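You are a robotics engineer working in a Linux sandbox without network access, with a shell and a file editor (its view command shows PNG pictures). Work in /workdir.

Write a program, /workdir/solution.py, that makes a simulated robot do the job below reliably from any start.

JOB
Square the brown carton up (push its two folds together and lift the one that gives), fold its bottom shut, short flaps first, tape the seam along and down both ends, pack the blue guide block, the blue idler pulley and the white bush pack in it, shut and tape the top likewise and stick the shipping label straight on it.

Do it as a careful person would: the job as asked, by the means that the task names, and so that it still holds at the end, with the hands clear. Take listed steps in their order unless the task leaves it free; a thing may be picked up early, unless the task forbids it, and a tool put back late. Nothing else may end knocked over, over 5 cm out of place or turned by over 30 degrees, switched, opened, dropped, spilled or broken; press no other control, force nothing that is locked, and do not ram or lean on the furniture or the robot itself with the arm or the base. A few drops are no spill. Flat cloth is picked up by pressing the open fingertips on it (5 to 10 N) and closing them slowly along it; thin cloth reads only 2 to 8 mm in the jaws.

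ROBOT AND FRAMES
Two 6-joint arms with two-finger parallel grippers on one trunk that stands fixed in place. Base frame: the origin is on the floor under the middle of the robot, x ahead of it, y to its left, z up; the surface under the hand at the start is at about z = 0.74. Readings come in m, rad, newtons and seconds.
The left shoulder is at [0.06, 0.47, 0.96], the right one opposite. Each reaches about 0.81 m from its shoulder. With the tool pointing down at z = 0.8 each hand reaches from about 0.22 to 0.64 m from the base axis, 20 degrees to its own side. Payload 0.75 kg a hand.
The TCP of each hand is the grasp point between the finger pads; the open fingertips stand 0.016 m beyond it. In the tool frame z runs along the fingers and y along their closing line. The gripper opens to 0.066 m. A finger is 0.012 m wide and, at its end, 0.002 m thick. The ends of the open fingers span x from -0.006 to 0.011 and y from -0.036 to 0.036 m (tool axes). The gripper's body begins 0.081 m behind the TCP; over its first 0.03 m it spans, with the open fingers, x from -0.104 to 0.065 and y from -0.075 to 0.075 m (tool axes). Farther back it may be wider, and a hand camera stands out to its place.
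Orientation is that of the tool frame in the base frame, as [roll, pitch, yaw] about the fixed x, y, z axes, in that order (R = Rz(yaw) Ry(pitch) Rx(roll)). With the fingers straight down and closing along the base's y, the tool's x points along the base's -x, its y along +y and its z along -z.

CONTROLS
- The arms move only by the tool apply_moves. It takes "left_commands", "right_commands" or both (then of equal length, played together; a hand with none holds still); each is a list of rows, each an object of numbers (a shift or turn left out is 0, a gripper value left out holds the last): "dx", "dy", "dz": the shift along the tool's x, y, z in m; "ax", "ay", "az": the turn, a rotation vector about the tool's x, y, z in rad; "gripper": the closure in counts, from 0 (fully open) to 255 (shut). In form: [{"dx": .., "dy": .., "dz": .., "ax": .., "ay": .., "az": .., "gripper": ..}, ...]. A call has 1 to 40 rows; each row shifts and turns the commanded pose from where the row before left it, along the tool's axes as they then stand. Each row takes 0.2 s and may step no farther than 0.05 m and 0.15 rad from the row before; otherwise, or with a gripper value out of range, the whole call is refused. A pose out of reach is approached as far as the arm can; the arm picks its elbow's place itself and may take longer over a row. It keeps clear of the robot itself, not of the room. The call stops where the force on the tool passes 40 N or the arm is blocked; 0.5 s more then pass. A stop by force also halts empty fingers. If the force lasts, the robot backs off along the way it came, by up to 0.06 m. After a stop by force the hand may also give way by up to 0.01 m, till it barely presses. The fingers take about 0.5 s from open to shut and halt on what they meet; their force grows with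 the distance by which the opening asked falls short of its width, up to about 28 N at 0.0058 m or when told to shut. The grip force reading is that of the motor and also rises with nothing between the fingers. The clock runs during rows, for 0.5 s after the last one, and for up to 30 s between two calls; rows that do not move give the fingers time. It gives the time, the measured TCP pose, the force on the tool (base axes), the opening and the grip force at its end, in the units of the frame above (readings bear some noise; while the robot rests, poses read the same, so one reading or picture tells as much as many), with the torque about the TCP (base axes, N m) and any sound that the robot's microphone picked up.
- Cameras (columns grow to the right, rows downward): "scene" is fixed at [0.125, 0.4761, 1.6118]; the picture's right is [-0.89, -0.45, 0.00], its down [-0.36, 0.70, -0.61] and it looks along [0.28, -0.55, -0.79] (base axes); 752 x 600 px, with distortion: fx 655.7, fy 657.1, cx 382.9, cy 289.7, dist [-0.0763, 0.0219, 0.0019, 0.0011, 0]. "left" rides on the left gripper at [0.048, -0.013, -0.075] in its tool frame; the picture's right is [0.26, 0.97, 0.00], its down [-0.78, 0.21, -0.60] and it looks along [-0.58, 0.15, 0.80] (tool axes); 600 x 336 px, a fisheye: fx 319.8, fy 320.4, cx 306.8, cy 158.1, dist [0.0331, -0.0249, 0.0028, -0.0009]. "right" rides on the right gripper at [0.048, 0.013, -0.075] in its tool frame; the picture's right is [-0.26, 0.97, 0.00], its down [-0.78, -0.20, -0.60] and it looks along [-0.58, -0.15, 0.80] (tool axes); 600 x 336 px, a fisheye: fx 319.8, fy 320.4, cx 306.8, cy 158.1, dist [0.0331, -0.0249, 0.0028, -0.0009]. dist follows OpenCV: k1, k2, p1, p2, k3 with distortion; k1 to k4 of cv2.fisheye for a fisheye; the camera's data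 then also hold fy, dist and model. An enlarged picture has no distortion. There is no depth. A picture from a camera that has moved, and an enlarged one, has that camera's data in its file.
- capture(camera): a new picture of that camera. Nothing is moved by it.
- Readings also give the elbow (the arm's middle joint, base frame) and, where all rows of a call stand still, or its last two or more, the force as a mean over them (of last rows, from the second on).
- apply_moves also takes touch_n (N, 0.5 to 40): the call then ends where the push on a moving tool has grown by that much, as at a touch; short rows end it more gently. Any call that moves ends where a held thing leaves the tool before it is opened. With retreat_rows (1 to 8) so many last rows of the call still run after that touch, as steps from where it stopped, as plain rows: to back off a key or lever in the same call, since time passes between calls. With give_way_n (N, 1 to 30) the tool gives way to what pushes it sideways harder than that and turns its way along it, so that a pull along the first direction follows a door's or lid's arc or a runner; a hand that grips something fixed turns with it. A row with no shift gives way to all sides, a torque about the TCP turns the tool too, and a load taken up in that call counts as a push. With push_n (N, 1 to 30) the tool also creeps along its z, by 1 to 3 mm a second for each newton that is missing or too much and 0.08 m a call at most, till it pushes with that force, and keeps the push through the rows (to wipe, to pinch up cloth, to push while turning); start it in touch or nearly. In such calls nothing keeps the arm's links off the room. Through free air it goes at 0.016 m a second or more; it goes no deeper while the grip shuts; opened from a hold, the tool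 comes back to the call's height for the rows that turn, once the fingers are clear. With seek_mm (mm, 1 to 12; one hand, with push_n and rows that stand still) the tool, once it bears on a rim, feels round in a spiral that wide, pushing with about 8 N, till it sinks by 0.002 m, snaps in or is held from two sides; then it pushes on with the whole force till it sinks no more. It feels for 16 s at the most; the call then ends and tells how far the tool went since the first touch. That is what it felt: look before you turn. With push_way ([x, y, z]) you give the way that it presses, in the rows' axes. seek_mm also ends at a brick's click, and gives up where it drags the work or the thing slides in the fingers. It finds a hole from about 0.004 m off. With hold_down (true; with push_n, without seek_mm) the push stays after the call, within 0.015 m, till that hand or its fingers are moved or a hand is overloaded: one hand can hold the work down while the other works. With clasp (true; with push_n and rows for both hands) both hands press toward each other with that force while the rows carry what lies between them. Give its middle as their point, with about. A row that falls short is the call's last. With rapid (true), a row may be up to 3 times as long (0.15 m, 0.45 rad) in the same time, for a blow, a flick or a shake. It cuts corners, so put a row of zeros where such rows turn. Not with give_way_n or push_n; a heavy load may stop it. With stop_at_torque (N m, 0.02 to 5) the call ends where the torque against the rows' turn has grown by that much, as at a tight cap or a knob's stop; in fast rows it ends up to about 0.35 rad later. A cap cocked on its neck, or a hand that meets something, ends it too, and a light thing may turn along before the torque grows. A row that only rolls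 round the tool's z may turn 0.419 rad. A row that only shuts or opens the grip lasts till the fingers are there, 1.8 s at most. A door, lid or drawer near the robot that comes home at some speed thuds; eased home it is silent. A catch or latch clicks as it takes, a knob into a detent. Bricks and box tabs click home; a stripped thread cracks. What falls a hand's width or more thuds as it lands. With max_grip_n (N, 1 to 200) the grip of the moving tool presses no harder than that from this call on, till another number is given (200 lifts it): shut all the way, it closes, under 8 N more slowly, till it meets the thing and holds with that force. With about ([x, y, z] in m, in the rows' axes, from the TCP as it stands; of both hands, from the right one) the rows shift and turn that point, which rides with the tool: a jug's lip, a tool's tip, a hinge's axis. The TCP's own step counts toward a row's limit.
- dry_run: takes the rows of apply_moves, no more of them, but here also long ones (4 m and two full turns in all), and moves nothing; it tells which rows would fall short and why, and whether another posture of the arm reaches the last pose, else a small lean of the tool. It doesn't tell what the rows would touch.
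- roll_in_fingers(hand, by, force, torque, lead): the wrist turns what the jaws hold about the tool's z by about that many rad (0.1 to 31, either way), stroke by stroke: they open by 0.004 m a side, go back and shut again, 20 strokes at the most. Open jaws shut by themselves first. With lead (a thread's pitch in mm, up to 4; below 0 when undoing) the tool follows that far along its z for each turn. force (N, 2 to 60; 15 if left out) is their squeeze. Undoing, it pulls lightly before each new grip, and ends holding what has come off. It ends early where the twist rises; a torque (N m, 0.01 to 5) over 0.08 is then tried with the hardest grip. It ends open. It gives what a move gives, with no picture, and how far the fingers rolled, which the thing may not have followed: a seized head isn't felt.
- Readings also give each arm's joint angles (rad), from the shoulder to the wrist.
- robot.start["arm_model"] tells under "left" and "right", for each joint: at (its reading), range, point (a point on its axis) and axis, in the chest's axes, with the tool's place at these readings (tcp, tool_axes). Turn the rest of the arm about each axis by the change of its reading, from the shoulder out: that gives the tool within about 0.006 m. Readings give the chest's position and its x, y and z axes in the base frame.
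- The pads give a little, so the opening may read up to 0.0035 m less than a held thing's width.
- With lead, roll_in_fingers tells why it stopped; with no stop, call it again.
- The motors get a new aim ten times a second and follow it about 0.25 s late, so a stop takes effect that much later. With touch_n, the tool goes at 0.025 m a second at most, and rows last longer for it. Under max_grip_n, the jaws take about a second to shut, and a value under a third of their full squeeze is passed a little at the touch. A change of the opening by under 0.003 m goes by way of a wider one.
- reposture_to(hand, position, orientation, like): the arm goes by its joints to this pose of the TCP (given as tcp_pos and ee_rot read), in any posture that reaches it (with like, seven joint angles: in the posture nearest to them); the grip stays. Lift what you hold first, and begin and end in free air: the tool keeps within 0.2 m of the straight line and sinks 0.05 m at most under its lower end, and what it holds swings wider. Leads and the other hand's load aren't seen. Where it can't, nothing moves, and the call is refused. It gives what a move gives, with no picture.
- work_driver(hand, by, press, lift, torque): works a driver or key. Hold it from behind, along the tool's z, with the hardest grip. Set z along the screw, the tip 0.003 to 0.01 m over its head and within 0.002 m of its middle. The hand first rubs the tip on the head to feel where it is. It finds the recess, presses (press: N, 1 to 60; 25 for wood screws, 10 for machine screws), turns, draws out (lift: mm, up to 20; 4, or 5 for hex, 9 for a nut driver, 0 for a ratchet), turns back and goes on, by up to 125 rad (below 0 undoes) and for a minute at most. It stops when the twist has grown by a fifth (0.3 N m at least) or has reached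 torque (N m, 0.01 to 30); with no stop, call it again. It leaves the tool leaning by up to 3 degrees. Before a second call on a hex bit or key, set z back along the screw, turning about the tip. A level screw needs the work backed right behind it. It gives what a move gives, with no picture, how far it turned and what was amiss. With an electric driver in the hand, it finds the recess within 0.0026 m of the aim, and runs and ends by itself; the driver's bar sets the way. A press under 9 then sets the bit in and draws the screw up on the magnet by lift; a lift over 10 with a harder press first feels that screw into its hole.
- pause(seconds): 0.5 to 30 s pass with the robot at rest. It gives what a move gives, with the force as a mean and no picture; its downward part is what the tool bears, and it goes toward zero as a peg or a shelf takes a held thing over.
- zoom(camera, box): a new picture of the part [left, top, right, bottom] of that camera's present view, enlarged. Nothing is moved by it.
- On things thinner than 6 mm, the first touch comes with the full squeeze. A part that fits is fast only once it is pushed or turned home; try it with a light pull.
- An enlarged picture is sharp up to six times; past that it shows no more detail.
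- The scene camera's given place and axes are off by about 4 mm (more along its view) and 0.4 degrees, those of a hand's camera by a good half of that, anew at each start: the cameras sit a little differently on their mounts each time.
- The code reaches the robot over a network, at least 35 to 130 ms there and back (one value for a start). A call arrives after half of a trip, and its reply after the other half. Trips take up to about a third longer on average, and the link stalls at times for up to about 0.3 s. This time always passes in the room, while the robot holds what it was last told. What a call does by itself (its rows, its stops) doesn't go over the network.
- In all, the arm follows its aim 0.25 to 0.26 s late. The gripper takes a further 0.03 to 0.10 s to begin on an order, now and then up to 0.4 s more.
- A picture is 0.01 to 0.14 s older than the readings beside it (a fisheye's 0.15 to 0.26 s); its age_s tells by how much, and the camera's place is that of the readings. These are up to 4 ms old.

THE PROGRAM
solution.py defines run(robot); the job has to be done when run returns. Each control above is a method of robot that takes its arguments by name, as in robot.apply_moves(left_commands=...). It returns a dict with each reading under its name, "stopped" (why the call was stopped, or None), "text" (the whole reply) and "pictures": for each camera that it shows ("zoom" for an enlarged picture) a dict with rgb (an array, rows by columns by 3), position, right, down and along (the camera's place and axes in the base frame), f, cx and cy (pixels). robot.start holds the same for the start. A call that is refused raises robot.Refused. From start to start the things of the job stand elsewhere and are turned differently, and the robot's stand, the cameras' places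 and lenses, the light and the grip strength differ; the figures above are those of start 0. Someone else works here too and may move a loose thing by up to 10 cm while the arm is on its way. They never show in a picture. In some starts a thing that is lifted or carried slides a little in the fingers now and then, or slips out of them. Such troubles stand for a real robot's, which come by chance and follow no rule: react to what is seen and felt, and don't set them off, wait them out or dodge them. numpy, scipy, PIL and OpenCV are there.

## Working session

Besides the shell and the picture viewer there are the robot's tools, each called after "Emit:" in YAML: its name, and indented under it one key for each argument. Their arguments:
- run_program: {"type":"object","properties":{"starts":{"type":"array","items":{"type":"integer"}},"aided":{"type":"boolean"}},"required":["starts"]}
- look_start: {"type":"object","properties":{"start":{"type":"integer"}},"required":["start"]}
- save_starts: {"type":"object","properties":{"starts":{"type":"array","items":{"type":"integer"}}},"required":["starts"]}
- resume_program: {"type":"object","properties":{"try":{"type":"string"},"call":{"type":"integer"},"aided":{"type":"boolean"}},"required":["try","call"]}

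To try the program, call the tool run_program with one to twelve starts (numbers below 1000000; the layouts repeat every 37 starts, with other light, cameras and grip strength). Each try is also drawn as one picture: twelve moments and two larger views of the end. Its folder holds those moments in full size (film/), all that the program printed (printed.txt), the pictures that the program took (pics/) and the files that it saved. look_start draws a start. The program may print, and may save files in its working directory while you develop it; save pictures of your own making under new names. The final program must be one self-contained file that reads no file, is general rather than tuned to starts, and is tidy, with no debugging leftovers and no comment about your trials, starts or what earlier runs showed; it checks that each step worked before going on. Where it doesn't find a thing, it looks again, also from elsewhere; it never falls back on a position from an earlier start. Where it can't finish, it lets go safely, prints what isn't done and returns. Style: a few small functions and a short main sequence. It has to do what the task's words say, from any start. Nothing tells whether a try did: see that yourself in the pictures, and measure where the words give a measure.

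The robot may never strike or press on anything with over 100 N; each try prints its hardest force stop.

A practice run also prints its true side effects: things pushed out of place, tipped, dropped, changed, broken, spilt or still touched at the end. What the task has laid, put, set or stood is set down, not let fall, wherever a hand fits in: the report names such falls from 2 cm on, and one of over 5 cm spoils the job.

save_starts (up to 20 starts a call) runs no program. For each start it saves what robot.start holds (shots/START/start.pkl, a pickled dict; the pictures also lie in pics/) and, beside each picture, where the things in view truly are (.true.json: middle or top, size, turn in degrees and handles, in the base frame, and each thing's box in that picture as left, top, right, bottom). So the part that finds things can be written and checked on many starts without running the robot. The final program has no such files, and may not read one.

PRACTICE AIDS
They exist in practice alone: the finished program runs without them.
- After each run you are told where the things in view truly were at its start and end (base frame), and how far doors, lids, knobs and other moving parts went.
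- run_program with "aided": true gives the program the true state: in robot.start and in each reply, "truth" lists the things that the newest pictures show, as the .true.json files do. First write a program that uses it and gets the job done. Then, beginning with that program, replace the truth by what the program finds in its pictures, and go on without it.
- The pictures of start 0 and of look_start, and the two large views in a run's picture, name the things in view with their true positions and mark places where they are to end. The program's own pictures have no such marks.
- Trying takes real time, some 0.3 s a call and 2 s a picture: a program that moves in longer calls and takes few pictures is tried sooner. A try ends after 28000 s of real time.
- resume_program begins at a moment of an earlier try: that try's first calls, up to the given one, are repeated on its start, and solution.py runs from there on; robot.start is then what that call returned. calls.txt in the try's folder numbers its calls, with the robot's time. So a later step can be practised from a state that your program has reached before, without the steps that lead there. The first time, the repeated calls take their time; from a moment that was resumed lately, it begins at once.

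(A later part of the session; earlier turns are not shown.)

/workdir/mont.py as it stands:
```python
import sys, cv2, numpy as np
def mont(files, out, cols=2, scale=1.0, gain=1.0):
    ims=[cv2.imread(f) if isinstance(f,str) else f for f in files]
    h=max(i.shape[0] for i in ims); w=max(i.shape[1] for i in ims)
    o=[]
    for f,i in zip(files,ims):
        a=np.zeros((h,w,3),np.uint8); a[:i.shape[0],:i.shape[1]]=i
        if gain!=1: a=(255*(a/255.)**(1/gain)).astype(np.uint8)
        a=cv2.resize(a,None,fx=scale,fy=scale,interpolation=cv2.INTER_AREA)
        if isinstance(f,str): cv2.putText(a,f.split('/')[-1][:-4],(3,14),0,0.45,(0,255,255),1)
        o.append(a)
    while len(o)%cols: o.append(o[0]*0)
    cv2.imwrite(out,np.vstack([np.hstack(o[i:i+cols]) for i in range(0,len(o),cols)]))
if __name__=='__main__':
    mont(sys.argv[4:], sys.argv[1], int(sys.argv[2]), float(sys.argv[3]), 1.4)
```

```bash
cd /workdir; cat src/g_flaps.py
```

```text
# ------------------------------------------------------------------ the flaps

BOTTOM_UP, UPRIGHT = WALL + FLAP + 0.001, WALL + CARD
FLAPS_UP, SHORT_IN, FAR_IN, LONG_IN, FLAPS_DOWN = (0, 0, 0), (90, 0, 0), (90, 52, 0), (90, 52, 52), (90, 90, 90)
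LONG_ARC = (0, 0, 0), (10, 6, 0), (25, 7.5, 2), (38, 7, 4), (51, 5.5, 6), (64, 3.5, 7), (77, 1.5, 8), (90, 0, 9)
LONG_FOLD = [-20], [-15], *LONG_ARC, [90], [70], [45]


def on_short_flap(arm, place, top, angle, force=0):
    """A shut hand on the short flap at its end of the carton, when that is folded in by an angle."""
    flap = place.axes @ turn(X, arm.side * angle)
    tip = place.at(0, arm.side * (HALF_LENGTH + 0.002), top - CARD) + flap @ (0, 0.005 * arm.side, 0.055)
    axes = pointing(place.yaw - 90 * arm.side, np.interp(angle, (90, 145), (62, 76)) - 4 * arm.side)
    return Pose(tip, axes, SHUT, flap @ (0, -arm.side * force, 0), speed=SLOW)


def on_long_flap(arm, place, top, angle, inwards=0, down=0, radius=None):
    """The left hand on the far long flap or the right hand on the near one, folded in by an angle."""
    flap = place.axes @ turn(Y, -arm.side * angle)
    radius = radius or np.interp(angle, (40, 90), (0.068, 0.055))
    tip = place.at(arm.side * HALF_WIDTH, 0, top) + flap @ (0.005 * arm.side, 0, radius)
    axes = arm.radial(place.at(), 49 - 5 * arm.side, -8 - 8 * arm.side)
    return Pose(tip, axes, SHUT, place.axes @ (-arm.side * inwards, 0, -down), speed=SLOW)


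def between_short_flaps(arm, place, top, depth, inwards=0, down=0):
    """The open hand this deep in the gap between the short flaps, where it wedges both of them down."""
    tip = place.at(-0.054, 0, top - depth)
    swing = np.copysign(10, place.yaw - bearing(tip - arm.shoulder))
    return Pose(tip, arm.radial(tip, 90, swing, 180), OPEN, place.axes @ (inwards, 0, -down), speed=SLOW)


def fold_pair(bench, ways, top, seconds):
    """Fold flaps in, hold them while the creases set and let them rise in three last stages; say whether they gave."""
    ways = {arm: within_reach(arm, way) for arm, way in ways.items()}
    bench.perform({arm: [overhead(arm, way[0], 0.06), *way[:-5]] for arm, way in ways.items()}, TABLE + top + 0.11)
    gave = all(norm(arm.pose.tip - way[-6].tip) < 0.024 for arm, way in ways.items())
    if gave:
        bench.move({arm: way[-5:-3] for arm, way in ways.items()})
        bench.wait(seconds)
    ways = {arm: way[-3:] if gave else way[-6::-1] for arm, way in ways.items()}
    bench.move({arm: [*way, overhead(arm, way[-1], 0.08)] for arm, way in ways.items()})
    return gave


def fold_short(bench, place, top):
    place, stages = measured(bench, place), [[-20], [0], *([angle, 5] for angle in range(13, 144, 13)), [115], [90], [70]]
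    return fold_pair(bench, {arm: [on_short_flap(arm, place, top, *stage) for stage in stages] for arm in bench.arms}, top, 25)


def fold_long(bench, arm, place, top):
    """The arm folds its long flap while the other one backs the opposite wall up."""
    beside = [[-20], (-70, 0, 0, 0.02), (0, 0, 0, -0.008)]
    backing = [*beside, *((0, inwards, 0, -0.008) for _, inwards, _ in LONG_ARC[1:]), *beside[::-1]]
    return fold_pair(bench, {hand: [on_long_flap(hand, place, top, *stage) for stage in stages]
                             for hand, stages in ((arm, LONG_FOLD), (bench.other(arm), backing))}, top, 4)


def fold_far(bench, place, top):
    return fold_long(bench, bench.left, place, top)


def fold_near(bench, place, top):
    return fold_long(bench, bench.right, place, top)


def fold_far_wedged(bench, place, top):
    """The right hand keeps proud short flaps out of the far flap's way, and holds the carton by resting on the near flap."""
    left, right = bench.arms
    keeping = [[-0.06], [-0.02], *((0.022, inwards / 2, 7) for _, inwards, _ in LONG_ARC[:-2]), [-0.02], *[[-0.06]] * 4]
    return fold_pair(bench, {left: [on_long_flap(left, place.shifted(0, 0.035), top, *stage) for stage in LONG_FOLD],
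                             right: [between_short_flaps(right, place, top, *stage) for stage in keeping]}, top, 4)


def find_box(bench, top, *states):
    """Where the standing carton is, with its flaps in whichever of the states fits best."""
    bench.carton, place = bench.find([standing_box(top, *state) for state in states], 0.15, 30)
    return place


def measured(bench, place, *guesses, shapes=()):
    """The carton's place as seen from right above it."""
    arm = bench.left if place.y > STATION.y / 2 else bench.right
    view = bench.look_closely(arm, place.at(z=bench.carton.size[2]), 0.24)
    bench.fold_up(arm)
    sighting = identify(view, shapes or [bench.carton], *((guess, 0.03, 12) for guess in (place, *guesses)))
    bench.carton, bench.places[FLAT.name] = sighting or (bench.carton, place)
    return bench.places[FLAT.name]


def placed(bench, goal, top, *states):
    """The carton's place, after it has been moved to the goal if it stood off it."""
    for _ in range(4):
        place = find_box(bench, top, *states)
        if not place.is_near(goal, 0.018, 4):
            place = measured(bench, place, goal, shapes=[standing_box(top, *state) for state in states])
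        if place.is_near(goal, 0.022, 4.7):
            return place
        shift(bench, place, goal, top - 0.03)
    raise Failed("the carton does not stay within reach")


def fold_flaps(bench, top, states, attempts):
    """Try the folds in turn till the flaps give, and not the whole carton."""
    for fold in attempts:
        place = placed(bench, STATION, top, *states)
        if fold(bench, place, top) and find_box(bench, top, *states).is_near(place, 0.025, 15):
            return
    raise Failed("the flaps jam")


def close_short(bench, top):
    fold_flaps(bench, top, (FLAPS_UP, SHORT_IN), [fold_short] * 3)


def close_long(bench, top):
    fold_flaps(bench, top, (SHORT_IN, FAR_IN), [fold_far, fold_far_wedged] * 2)
    fold_flaps(bench, top, (FAR_IN, LONG_IN), [fold_near] * 3)
```

View /workdir/runs/127_start160/film.png

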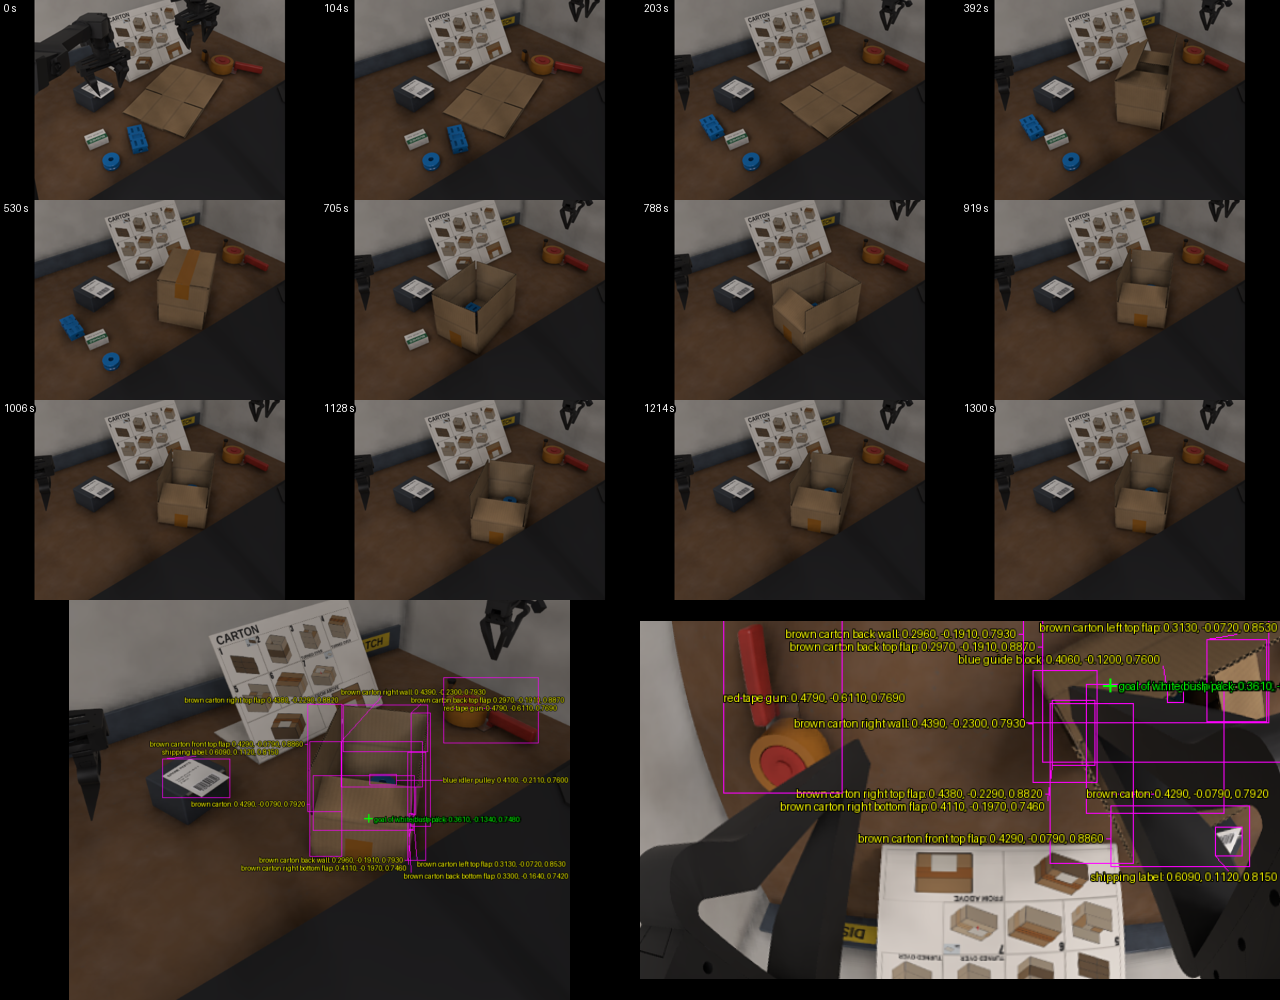

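```bash
cd /workdir; ls runs/127_start160/pics/*.png | wc -l; ls runs/127_start160/pics/*.png | tail -50 | xargs -n1 basename | tr '\n' ' '; sed -n 340,430p runs/127_start160/calls.txt | awk '{printf "%s:%s:%s ", $1,$2,substr($4,1,3)}'
```

```text
102
262_right.png 266_scene.png 269_left.png 273_right.png 276_scene.png 290_scene.png 293_left.png 296_scene.png 299_left.png 302_scene.png 305_left.png 319_scene.png 322_left.png 325_scene.png 328_left.png 340_scene.png 343_left.png 346_scene.png 349_left.png 363_scene.png 366_left.png 374_scene.png 377_left.png 391_scene.png 394_right.png 404_scene.png 406_scene.png 409_right.png 418_scene.png 421_right.png 431_scene.png 433_scene.png 436_right.png 445_scene.png 448_right.png 458_scene.png 460_scene.png 463_right.png 467_right.png 477_scene.png 479_scene.png 482_right.png 491_scene.png 494_right.png 503_scene.png 505_scene.png 508_right.png 517_scene.png 520_right.png 529_scene.png 340:803.1:app 341:804.6:rep 342:807.8:app 343:810.4:app 344:814.5:app 345:815.6:app 346:818.3:app 347:824.2:app 348:825.6:rep 349:829.5:app 350:830.7:pau 351:830.8:cap 352:834.8:app 353:836.0:pau 354:836.1:cap 355:839.7:app 356:845.1:app 357:849.4:app 358:850.8:app 359:876.4:pau 360:879.1:app 361:884.0:app 362:885.2:pau 363:885.3:cap 364:887.0:pau 365:887.1:cap 366:891.0:app 367:892.2:pau 368:892.3:cap 369:896.0:app 370:902.5:app 371:905.2:app 372:907.6:app 373:908.6:app 374:911.5:app 375:917.4:app 376:918.6:pau 377:918.7:cap 378:922.6:app 379:923.9:pau 380:924.0:cap 381:927.4:app 382:932.9:app 383:937.2:app 384:938.6:app 385:964.2:pau 386:966.9:app 387:971.8:app 388:973.0:pau 389:973.1:cap 390:974.8:pau 391:974.9:cap 392:978.9:app 393:980.1:pau 394:980.2:cap 395:983.9:app 396:990.4:app 397:993.1:app 398:995.5:app 399:996.5:app 400:999.2:app 401:1005.1:app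 402:1006.3:pau 403:1006.4:cap 404:1010.4:app 405:1011.6:pau 406:1011.7:cap 407:1015.1:app 408:1020.2:app 409:1024.5:app 410:1026.0:app 411:1051.6:pau 412:1054.2:app 413:1059.2:app 414:1060.4:pau 415:1060.5:cap 416:1062.3:pau 417:1062.4:cap 418:1066.3:app 419:1067.5:pau 420:1067.6:cap 421:1071.3:app 422:1075.5:app 423:1076.7:pau 424:1076.8:cap 425:1080.5:app 426:1085.4:app 427:1089.7:app 428:1091.1:app 429:1116.7:pau 430:1119.3:app 
```

```bash
cd /workdir; P=runs/127_start160/pics; python3 mont.py tmp/a.png 4 0.5 $P/340_scene.png $P/346_scene.png $P/363_scene.png $P/374_scene.png $P/391_scene.png $P/404_scene.png $P/418_scene.png $P/431_scene.png; sed -n 300,345p runs/127_start160/calls.txt | awk '{printf "%s:%s:%s ", $1,$2,substr($4,1,3)}'; grep -n "def shift" -A42 src/f_erect.py
```

```text
300:703.2:app 301:704.4:pau 302:704.5:cap 303:708.9:app 304:710.1:pau 305:710.2:cap 306:714.4:app 307:715.8:pau 308:715.9:cap 309:722.3:app 310:723.5:pau 311:723.6:cap 312:727.0:app 313:728.2:app 314:729.5:app 315:732.7:app 316:738.2:app 317:739.4:app 318:740.2:app 319:744.7:app 320:747.1:app 321:751.8:app 322:755.2:app 323:756.5:pau 324:756.6:cap 325:761.2:app 326:762.4:pau 327:762.5:cap 328:766.8:app 329:773.0:app 330:774.5:app 331:777.9:app 332:779.1:app 333:786.3:app 334:787.5:pau 335:787.6:cap 336:792.3:app 337:793.5:pau 338:793.7:cap 339:798.1:app 340:803.1:app 341:804.6:rep 342:807.8:app 343:810.4:app 344:814.5:app 345:815.6:app 159:def shift(bench, start, goal, height):
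160-    """Carry the standing carton from one place to another, in a clasp that both arms reach."""
161-    def reached(first, last):
162-        stages = first.hands(0, 0.15, 0.05), first.hands(0, 0.015, 0.025), first.hands(), last.hands(), last.hands(0, 0.15, 0.05)
163-        return all(arm.reaches(*way) for arm, way in zip(bench.arms, zip(*stages)))
164-
165-    options = [(Clasp(start, height, *left, heading), Clasp(goal, height, *left, heading))
166-               for left in ((60, 40), (70, 50), (60, 60), (0, 60)) for heading in (80, 60)]
167-    carry(bench, *next((option for option in options if reached(*option)), options[0]))
168-
169-
170-def stand_on_end(bench):
171-    tube = bench.places[FLAT.name]
172-    for _ in range(3):
173-        if carry(bench, Clasp(tube.shifted(0, HALF_WIDTH), HALF_WIDTH, -90, 2 - tube.yaw), Clasp(STATION, FLAT_SIDE, 0, 35), 9):
174-            return
175-        tube, _ = find_tube(bench)
176-    raise Failed("the carton cannot be stood on end")
```

View /workdir/tmp/a.png

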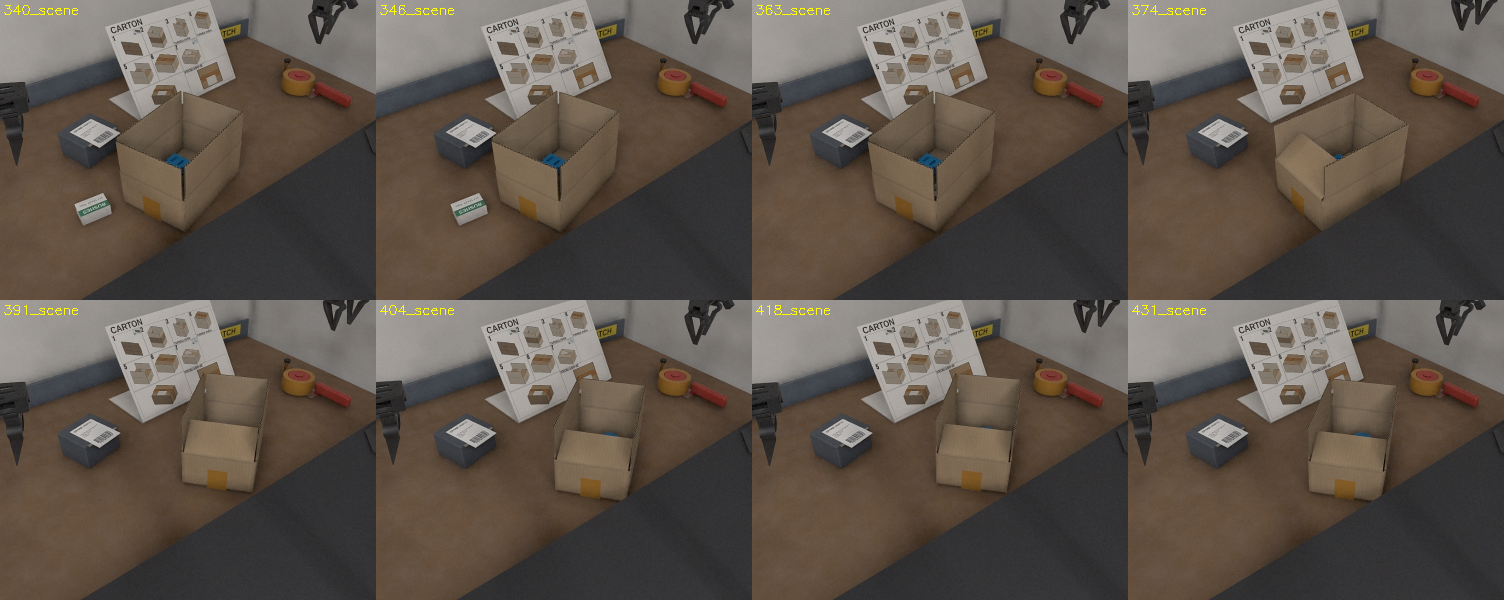

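```bash
cd /workdir; sed -n 85,200p src/f_erect.py; cat build.py | head -80
```

```text
    bench.wait(5)
    bench.move({right: [*(on_fold(place, angle) for angle in (124, 112, 100)), on_fold(place, 90).but(0.06 * Z)]})
    bench.places[FLAT.name] = place


def find_tube(bench):
    """Where the lying carton is, and by what angle it is open."""
    def sighting(angle):
        seen, merit = locate(scene, lying_tube(angle), place, 0.15, 20)
        return merit + sum(locate(view, lying_tube(angle), seen, 0, 0)[1] for view in closer if view), seen, angle

    place = bench.places[FLAT.name]
    bench.stand_clear(place.to_world(lying_tube(90).corners))
    scene, closer = bench.look(), [bench.look_closely(bench.left, place.at(0, HALF_WIDTH, HALF_WIDTH), 0.22, back=0.33)]
    _, bench.places[FLAT.name], angle = max(map(sighting, (2, 20, 40, 60, 75, 83, 90, 97, 105)))
    return bench.places[FLAT.name], angle


def square_up(bench):
    for ease in 0, 0.0015, 0.003, -0.0015:
        place = line_up(bench).shifted(0, 0.01)
        if raise_fold(bench, place, ease):
            bend_beyond_square(bench, place)
        place, angle = find_tube(bench)
        if angle > 70:
            return
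        if angle > 10:
            slide_flat(bench, place, LINED_UP)
    raise Failed("the carton does not open")


# ------------------------------------------------------------------ carrying the carton

STATION = Place(0.387, -0.16, 39)


class Clasp(NamedTuple):
    """Both hands on the end walls: the open left one rolls the carton, the shut right one is its pivot."""
    place: Place
    height: float
    roll: float = 60
    lean: float = 40
    heading: float = 80

    def towards(self, goal, share):
        return Clasp(self.place.towards(goal.place, share), *((1 - share) * vec(*self[1:]) + share * vec(*goal[1:])))

    def hands(self, squeeze=0, raised=0.0, apart=0.0, speed=SLOW):
        along, axes = self.place.axes @ Y, self.place.axes @ turn(Y, self.roll) @ pointing(-90, self.lean)
        middle, half = self.place.at(z=self.height + raised), (HALF_LENGTH + 0.006 + apart) * along
        return (Pose(middle + half, axes, 0.06, -squeeze * along, speed=speed),
                Pose(middle - half, pointing(self.heading + self.place.yaw / 2, 30), SHUT, squeeze * along, speed=speed))


def carry(bench, start, goal, squeeze=14):
    """Clasp the carton, lift it as high as its roll needs and set it down again; say whether it was held."""
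    def plan(*stages):
        return dict(zip(bench.arms, zip(*stages)))

    def held(*stages):
        bench.move(plan(*stages))
        return norm(bench.left.pose.tip - bench.right.pose.tip) > 2 * HALF_LENGTH

    level = 0.19 if start.roll != goal.roll else start.height + 0.012
    way = [start.towards(goal, share)._replace(height=level).hands(squeeze, speed=0.1) for share in np.linspace(0, 1, 9)]
    there = [start.hands(0, 0.13, 0.05), start.hands(0, 0.015, 0.025, FAST), start.hands(), start.hands(squeeze)]
    bench.travel(plan(*there, *way, goal.hands()), max(HIGH, bench.headroom))
    end = goal if held(*there) else start
    carried = end is goal and held(*way) and held(goal.hands(squeeze, -0.005))
    bench.move(plan(end.hands(), end.hands(), end.hands(0, 0.015, 0.025), end.hands(0, 0.15, 0.05, FAST)))
    bench.places[FLAT.name] = end.place
    return carried


def shift(bench, start, goal, height):
    """Carry the standing carton from one place to another, in a clasp that both arms reach."""
    def reached(first, last):
        stages = first.hands(0, 0.15, 0.05), first.hands(0, 0.015, 0.025), first.hands(), last.hands(), last.hands(0, 0.15, 0.05)
        return all(arm.reaches(*way) for arm, way in zip(bench.arms, zip(*stages)))

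    options = [(Clasp(start, height, *left, heading), Clasp(goal, height, *left, heading))
               for left in ((60, 40), (70, 50), (60, 60), (0, 60)) for heading in (80, 60)]
    carry(bench, *next((option for option in options if reached(*option)), options[0]))


def stand_on_end(bench):
    tube = bench.places[FLAT.name]
    for _ in range(3):
        if carry(bench, Clasp(tube.shifted(0, HALF_WIDTH), HALF_WIDTH, -90, 2 - tube.yaw), Clasp(STATION, FLAT_SIDE, 0, 35), 9):
            return
        tube, _ = find_tube(bench)
    raise Failed("the carton cannot be stood on end")
"""build.py final | lib | [run_dir step] [stop=step] [x=func]: writes sol.py and solution.py (x: function of extra.py run at the end)"""
import sys,glob
src='\n\n'.join(open(f).read() for f in sorted(glob.glob('/workdir/src/*.py')))
open('/workdir/sol.py','w').write(src)
a=[x for x in sys.argv[1:] if '=' not in x]; o=dict(x.split('=') for x in sys.argv[1:] if '=' in x)
if a==['lib']: sys.exit()
if a!=['final']:
    if a:
        o['step']=a[-1]; o['resume']=[]
        for d in a[:-1]:
            for f in sorted(glob.glob(f'/workdir/runs/{d}/state/{a[-1]}@*.pkl') or glob.glob(f'/workdir/runs/{d}_*/state/{a[-1]}@*.pkl')):
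                o['resume'].append(f); print('try',f.split('/')[-3],'call',int(f.split('@')[1][:-4]))
    src=f"import sys; sys.path.insert(0,'/workdir')\nimport hook\nhook.OPT={o!r}\nrun=hook.run\n"
open('/workdir/solution.py','w').write(src)
```

```bash
cd /workdir; cp solution.py tmp/final_127.py; python3 build.py
```

```text
(no output)
```

Emit:
run_program:
  starts: [160,156,151,146]
  aided: true

```text
start 160: the program ran to its end; ended at 1187 s after 488 calls; force stops 0; side effects: none; picture: runs/128_start160/film.png
truly, at the start (base frame, m): brown carton middle [0.419, -0.089, 0.742], turned -67.0 degrees; blue guide block middle [0.339, 0.104, 0.754], turned -111.0 degrees; brown carton inside top [0.378, -0.107, 0.828], turned -67.0 degrees; blue idler pulley middle [0.307, 0.222, 0.753], turned -176.0 degrees; white bush pack middle [0.421, 0.218, 0.755], turned 84.0 degrees; shipping label middle [0.609, 0.112, 0.815], turned -72.0 degrees; brown carton left bottom flap middle [0.323, -0.092, 0.749], turned to 0.0 degrees (shut 90.0, open 0.0); brown carton left top flap middle [0.488, -0.022, 0.749], turned to 0.0 degrees (shut 90.0, open 0.0); brown carton front bottom flap middle [0.333, -0.126, 0.742], turned to 0.0 degrees (shut 90.0, open 0.0); brown carton left wall middle [0.405, -0.057, 0.749], turned to 2.0 degrees (shut 90.0, open 0.0); label feeder middle [0.634, 0.12, 0.777], turned -72.0 degrees; brown carton front top flap middle [0.506, -0.053, 0.742], turned to 0.0 degrees (shut 90.0, open 0.0); brown carton back bottom flap middle [0.399, -0.282, 0.752], turned to 0.0 degrees (shut 90.0, open 0.0); brown carton back wall middle [0.486, -0.246, 0.752], turned to 178.0 degrees (shut 90.0, open 0.0);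 brown carton back top flap middle [0.572, -0.209, 0.752], turned to 0.0 degrees (shut 90.0, open 0.0)
truly, at the end (base frame, m): brown carton middle [0.451, -0.102, 0.792], turned -51.0 degrees; shipping label middle [0.42, -0.135, 0.845], turned -143.0 degrees; red tape gun middle [0.456, -0.501, 0.769], turned 29.0 degrees; brown carton right top flap middle [0.434, -0.22, 0.839], turned to 90.0 degrees (shut 90.0, open 0.0); brown carton right wall middle [0.462, -0.253, 0.792], turned to 88.8 degrees (shut 90.0, open 0.0); brown carton back top flap middle [0.352, -0.187, 0.843], turned to 90.1 degrees (shut 90.0, open 0.0); brown carton back wall middle [0.319, -0.215, 0.792], turned to 91.2 degrees (shut 90.0, open 0.0); brown carton front top flap middle [0.418, -0.13, 0.843], turned to 90.3 degrees (shut 90.0, open 0.0); brown carton left top flap middle [0.336, -0.097, 0.838], turned to 91.3 degrees (shut 90.0, open 0.0)
truly, parts that move: brown carton left bottom flap turns from 90 (shut) to 0 (open) degrees: 0 at the start, 0 to 149.3 on the way, 89.7 at the end; brown carton left top flap turns from 90 (shut) to 0 (open) degrees: 0 at the start, 0 to 149.8 on the way, 91.3 at the end; brown carton front bottom flap turns from 90 (shut) to 0 (open) degrees: 0 at the start, 0 to 90.3 on the way, 90 at the end; brown carton left wall turns from 90 (shut) to 0 (open) degrees: 2 at the start, 2 to 134.8 on the way, 88.8 at the end; brown carton front top flap turns from 90 (shut) to 0 (open) degrees: 0 at the start, -0.4 to 90.3 on the way, 90.3 at the end; brown carton back bottom flap turns from 90 (shut) to 0 (open) degrees: 0 at the start, 0 to 90.4 on the way, 90 at the end; brown carton back wall turns from 90 (shut) to 0 (open) degrees: 178 at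 the start, 45.2 to 178 on the way, 91.2 at the end; brown carton back top flap turns from 90 (shut) to 0 (open) degrees: 0 at the start, -0.5 to 90.3 on the way, 90.1 at the end
DONE 1187s call 488 C 385,-159,792 y39 up90 p0 w89 bt90 ft90 lt91 rt90

start 156: the program ran to its end; ended at 1405 s after 570 calls; force stops 0; side effects: none; picture: runs/128_start156/film.png
truly, at the start (base frame, m): brown carton middle [0.463, -0.121, 0.742], turned -95.0 degrees; blue guide block middle [0.334, 0.073, 0.754], turned -71.0 degrees; brown carton inside top [0.419, -0.117, 0.828], turned -95.0 degrees; blue idler pulley middle [0.316, 0.175, 0.753], turned -105.0 degrees; white bush pack middle [0.403, 0.222, 0.755], turned 66.0 degrees; shipping label middle [0.527, 0.203, 0.815], turned -95.0 degrees; brown carton left bottom flap middle [0.377, -0.079, 0.749], turned to 0.0 degrees (shut 90.0, open 0.0); brown carton front bottom flap middle [0.37, -0.113, 0.742], turned to 0.0 degrees (shut 90.0, open 0.0); brown carton left wall middle [0.466, -0.086, 0.749], turned to 2.0 degrees (shut 90.0, open 0.0); brown carton back bottom flap middle [0.355, -0.282, 0.752], turned to 0.0 degrees (shut 90.0, open 0.0); brown carton back wall middle [0.449, -0.29, 0.752], turned to 178.0 degrees (shut 90.0, open 0.0); brown carton left top flap middle [0.556, -0.094, 0.749], turned to 0.0 degrees (shut 90.0, open 0.0); brown carton front top flap middle [0.557, -0.129, 0.742], turned to 0.0 degrees (shut 90.0, open 0.0); label feeder middle [0.552, 0.201, 0.777], turned -95.0 degrees; brown carton back top flap middle [0.542, -0.298, 0.752], turned to 0.0 degrees (shut 90.0, open 0.0)
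truly, at the end (base frame, m): brown carton middle [0.459, -0.101, 0.792], turned -51.0 degrees; shipping label middle [0.424, -0.13, 0.845], turned -139.0 degrees; red tape gun middle [0.487, -0.572, 0.769], turned 20.0 degrees; brown carton right wall middle [0.471, -0.253, 0.792], turned to 87.8 degrees (shut 90.0, open 0.0); brown carton right top flap middle [0.442, -0.22, 0.835], turned to 95.5 degrees (shut 90.0, open 0.0); brown carton back top flap middle [0.362, -0.188, 0.843], turned to 90.2 degrees (shut 90.0, open 0.0); brown carton back wall middle [0.328, -0.215, 0.792], turned to 92.2 degrees (shut 90.0, open 0.0); brown carton front top flap middle [0.426, -0.128, 0.843], turned to 90.3 degrees (shut 90.0, open 0.0)
truly, parts that move: brown carton left bottom flap turns from 90 (shut) to 0 (open) degrees: 0 at the start, 0 to 149.5 on the way, 89.7 at the end; brown carton front bottom flap turns from 90 (shut) to 0 (open) degrees: 0 at the start, 0 to 90.3 on the way, 90 at the end; brown carton left wall turns from 90 (shut) to 0 (open) degrees: 2 at the start, 2 to 135 on the way, 87.8 at the end; brown carton back bottom flap turns from 90 (shut) to 0 (open) degrees: 0 at the start, 0 to 90.5 on the way, 90 at the end; brown carton back wall turns from 90 (shut) to 0 (open) degrees: 178 at the start, 45 to 178 on the way, 92.2 at the end; brown carton left top flap turns from 90 (shut) to 0 (open) degrees: 0 at the start, 0 to 149.3 on the way, 90.9 at the end; brown carton front top flap turns from 90 (shut) to 0 (open) degrees: 0 at the start, 0 to 90.3 on the way, 90.3 at the end; brown carton back top flap turns from 90 (shut) to 0 (open) degrees: 0 at the start, -0.5 to 90.4 on the way, 90.2 at the end
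  ! call 333 pick<fetch stopped in row 12 (left hand): the held thing left the tool {}
  ! call 463 lay_gun<put_gun stopped in row 20 (right hand): the held thing left the tool {}
DONE 1405s call 570 C 394,-158,792 y39 up90 p0 w88 bt90 ft90 rt95

start 151: the program ran to its end; ended at 1156 s after 475 calls; force stops 0; side effects: none; picture: runs/128_start151/film.png
truly, at the start (base frame, m): brown carton middle [0.49, -0.172, 0.742], turned -75.0 degrees; blue guide block middle [0.449, 0.083, 0.754], turned -141.0 degrees; brown carton inside top [0.447, -0.184, 0.828], turned -75.0 degrees; blue idler pulley middle [0.318, 0.234, 0.753], turned 58.0 degrees; white bush pack middle [0.319, 0.038, 0.755], turned -160.0 degrees; shipping label middle [0.576, 0.068, 0.815], turned -78.0 degrees; brown carton back bottom flap middle [0.442, -0.36, 0.752], turned to 0.0 degrees (shut 90.0, open 0.0); brown carton back wall middle [0.533, -0.336, 0.752], turned to 178.0 degrees (shut 90.0, open 0.0); brown carton right bottom flap middle [0.455, -0.393, 0.745], turned to -0.0 degrees (shut 90.0, open 0.0); brown carton right wall middle [0.542, -0.371, 0.745], turned to 2.0 degrees (shut 90.0, open 0.0); brown carton front bottom flap middle [0.399, -0.196, 0.742], turned to 0.0 degrees (shut 90.0, open 0.0); brown carton back top flap middle [0.624, -0.312, 0.752], turned to 0.0 degrees (shut 90.0, open 0.0); brown carton left bottom flap middle [0.394, -0.161, 0.749], turned to 0.0 degrees (shut 90.0, open 0.0); brown carton left wall middle [0.481, -0.138, 0.749], turned to 2.0 degrees (shut 90.0, open 0.0); brown carton front top flap middle [0.581, -0.148, 0.742], turned to 0.0 degrees (shut 90.0, open 0.0); brown carton left top flap middle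 [0.568, -0.115, 0.749], turned to 0.0 degrees (shut 90.0, open 0.0)
truly, at the end (base frame, m): brown carton middle [0.402, -0.085, 0.792], turned -25.0 degrees; blue guide block middle [0.387, -0.135, 0.761], turned 61.0 degrees; brown carton inside top [0.365, -0.163, 0.748], turned -25.0 degrees; blue idler pulley middle [0.388, -0.227, 0.76], turned 80.0 degrees; white bush pack middle [0.333, -0.196, 0.761], turned -25.0 degrees; shipping label middle [0.576, 0.068, 0.815], turned -78.0 degrees; brown carton back top flap middle [0.334, -0.244, 0.886], turned to 1.3 degrees (shut 90.0, open 0.0); brown carton right top flap middle [0.479, -0.217, 0.882], turned to -1.2 degrees (shut 90.0, open 0.0); brown carton back wall middle [0.334, -0.245, 0.792], turned to 92.1 degrees (shut 90.0, open 0.0); red tape gun middle [0.493, -0.62, 0.769], turned -2.0 degrees; brown carton right wall middle [0.478, -0.216, 0.792], turned to 87.9 degrees (shut 90.0, open 0.0); brown carton left top flap middle [0.258, -0.114, 0.882], turned to 0.9 degrees (shut 90.0, open 0.0); brown carton front top flap middle [0.393, -0.104, 0.881], turned to 28.7 degrees (shut 90.0, open 0.0); brown carton back bottom flap middle [0.352, -0.206, 0.742], turned to 90.0 degrees (shut 90.0, open 0.0); brown carton right bottom flap middle [0.439, -0.199, 0.745], turned to 89.8 degrees (shut 90.0, open 0.0)
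truly, parts that move: brown carton back bottom flap turns from 90 (shut) to 0 (open) degrees: 0 at the start, 0 to 90.4 on the way, 90 at the end; brown carton back wall turns from 90 (shut) to 0 (open) degrees: 178 at the start, 45 to 178 on the way, 92.1 at the end; brown carton right bottom flap turns from 90 (shut) to 0 (open) degrees: -0 at the start, -0 to 157.4 on the way, 89.8 at the end; brown carton right wall turns from 90 (shut) to 0 (open) degrees: 2 at the start, 2 to 135 on the way, 87.9 at the end; brown carton front bottom flap turns from 90 (shut) to 0 (open) degrees: 0 at the start, 0 to 90.3 on the way, 90.1 at the end; brown carton back top flap turns from 90 (shut) to 0 (open) degrees: 0 at the start, -0.8 to 1.4 on the way, 1.3 at the end; brown carton left bottom flap turns from 90 (shut) to 0 (open) degrees: 0 at the start, 0 to 149.4 on the way, 89.8 at the end; brown carton left wall turns from 90 (shut) to 0 (open) degrees: 2 at the start, 2 to 135 on the way, 87.9 at the end
RETRY step 13 call 468: the left hand cannot work at [ 0.308 -0.062  0.814]
FAILED step 13 call 475 1156s: the left hand cannot work at [ 0.308 -0.062  0.814] C 368,-165,792 y65 up90 p-0 w88 bb90 bt1 ft28 rb89 rt-1

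start 146: the program ran to its end; ended at 1364 s after 609 calls; force stops 0; side effects: none; picture: runs/128_start146/film.png
truly, at the start (base frame, m): brown carton middle [0.471, -0.071, 0.742], turned -84.0 degrees; blue guide block middle [0.477, 0.097, 0.754], turned 92.0 degrees; brown carton inside top [0.427, -0.076, 0.829], turned -84.0 degrees; blue idler pulley middle [0.345, 0.13, 0.753], turned -32.0 degrees; white bush pack middle [0.459, 0.184, 0.755], turned 50.0 degrees; shipping label middle [0.576, 0.24, 0.815], turned -79.0 degrees; brown carton left bottom flap middle [0.378, -0.046, 0.749], turned to 0.0 degrees (shut 90.0, open 0.0); brown carton front bottom flap middle [0.378, -0.081, 0.742], turned to 0.0 degrees (shut 90.0, open 0.0); brown carton left wall middle [0.467, -0.036, 0.749], turned to 2.0 degrees (shut 90.0, open 0.0); brown carton back bottom flap middle [0.397, -0.25, 0.752], turned to 0.0 degrees (shut 90.0, open 0.0); brown carton back wall middle [0.49, -0.24, 0.752], turned to 178.0 degrees (shut 90.0, open 0.0); brown carton left top flap middle [0.557, -0.026, 0.749], turned to 0.0 degrees (shut 90.0, open 0.0); brown carton front top flap middle [0.564, -0.061, 0.742], turned to 0.0 degrees (shut 90.0, open 0.0); brown carton back top flap middle [0.583, -0.229, 0.752], turned to 0.0 degrees (shut 90.0, open 0.0); label feeder middle [0.602, 0.245, 0.777], turned -79.0 degrees; red tape gun middle [0.477, -0.434, 0.769], turned 19.0 degrees
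truly, at the end (base frame, m): brown carton middle [0.454, 0.023, 0.792], turned -73.0 degrees; blue guide block middle [0.457, 0.2, 0.754], turned 90.0 degrees; brown carton inside top [0.371, -0.002, 0.748], turned -73.0 degrees; blue idler pulley middle [0.438, 0.267, 0.753], turned 17.0 degrees; white bush pack middle [0.337, 0.24, 0.755], turned 88.0 degrees; shipping label middle [0.576, 0.24, 0.815], turned -79.0 degrees; label feeder middle [0.602, 0.245, 0.777], turned -79.0 degrees; brown carton left top flap middle [0.336, 0.111, 0.882], turned to 0.0 degrees (shut 90.0, open 0.0); brown carton front top flap middle [0.453, 0.023, 0.886], turned to 0.9 degrees (shut 90.0, open 0.0); brown carton left wall middle [0.336, 0.111, 0.792], turned to 88.0 degrees (shut 90.0, open 0.0); brown carton left bottom flap middle [0.35, 0.071, 0.746], turned to 90.3 degrees (shut 90.0, open 0.0); brown carton front bottom flap middle [0.413, 0.011, 0.742], turned to 90.2 degrees (shut 90.0, open 0.0); brown carton back top flap middle [0.29, -0.033, 0.886], turned to 0.4 degrees (shut 90.0, open 0.0); brown carton back bottom flap middle [0.331, -0.021, 0.742], turned to 90.3 degrees (shut 90.0, open 0.0); brown carton back wall middle [0.29, -0.034, 0.792], turned to 92.0 degrees (shut 90.0, open 0.0); brown carton right bottom flap middle [0.394, -0.081, 0.748], turned to 92.6 degrees (shut 90.0, open 0.0)
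truly, parts that move: brown carton left bottom flap turns from 90 (shut) to 0 (open) degrees: 0 at the start, 0 to 150.5 on the way, 90.3 at the end; brown carton front bottom flap turns from 90 (shut) to 0 (open) degrees: 0 at the start, 0 to 90.3 on the way, 90.2 at the end; brown carton left wall turns from 90 (shut) to 0 (open) degrees: 2 at the start, 2 to 134.8 on the way, 88 at the end; brown carton back bottom flap turns from 90 (shut) to 0 (open) degrees: 0 at the start, 0 to 90.5 on the way, 90.3 at the end; brown carton back wall turns from 90 (shut) to 0 (open) degrees: 178 at the start, 45.2 to 178 on the way, 92 at the end; brown carton left top flap turns from 90 (shut) to 0 (open) degrees: 0 at the start, 0 to 0 on the way, 0 at the end; brown carton front top flap turns from 90 (shut) to 0 (open) degrees: 0 at the start, -0.3 to 3 on the way, 0.9 at the end; brown carton back top flap turns from 90 (shut) to 0 (open) degrees: 0 at the start, -0.8 to 2 on the way, 0.4 at the end
RETRY step 9 call 464: the guide block does not go into the carton
FAILED step 9 call 609 1364s: the guide block does not go into the carton C 372,-5,792 y17 up90 p-0 w88 bb90 fb90 lb90 rb92
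```

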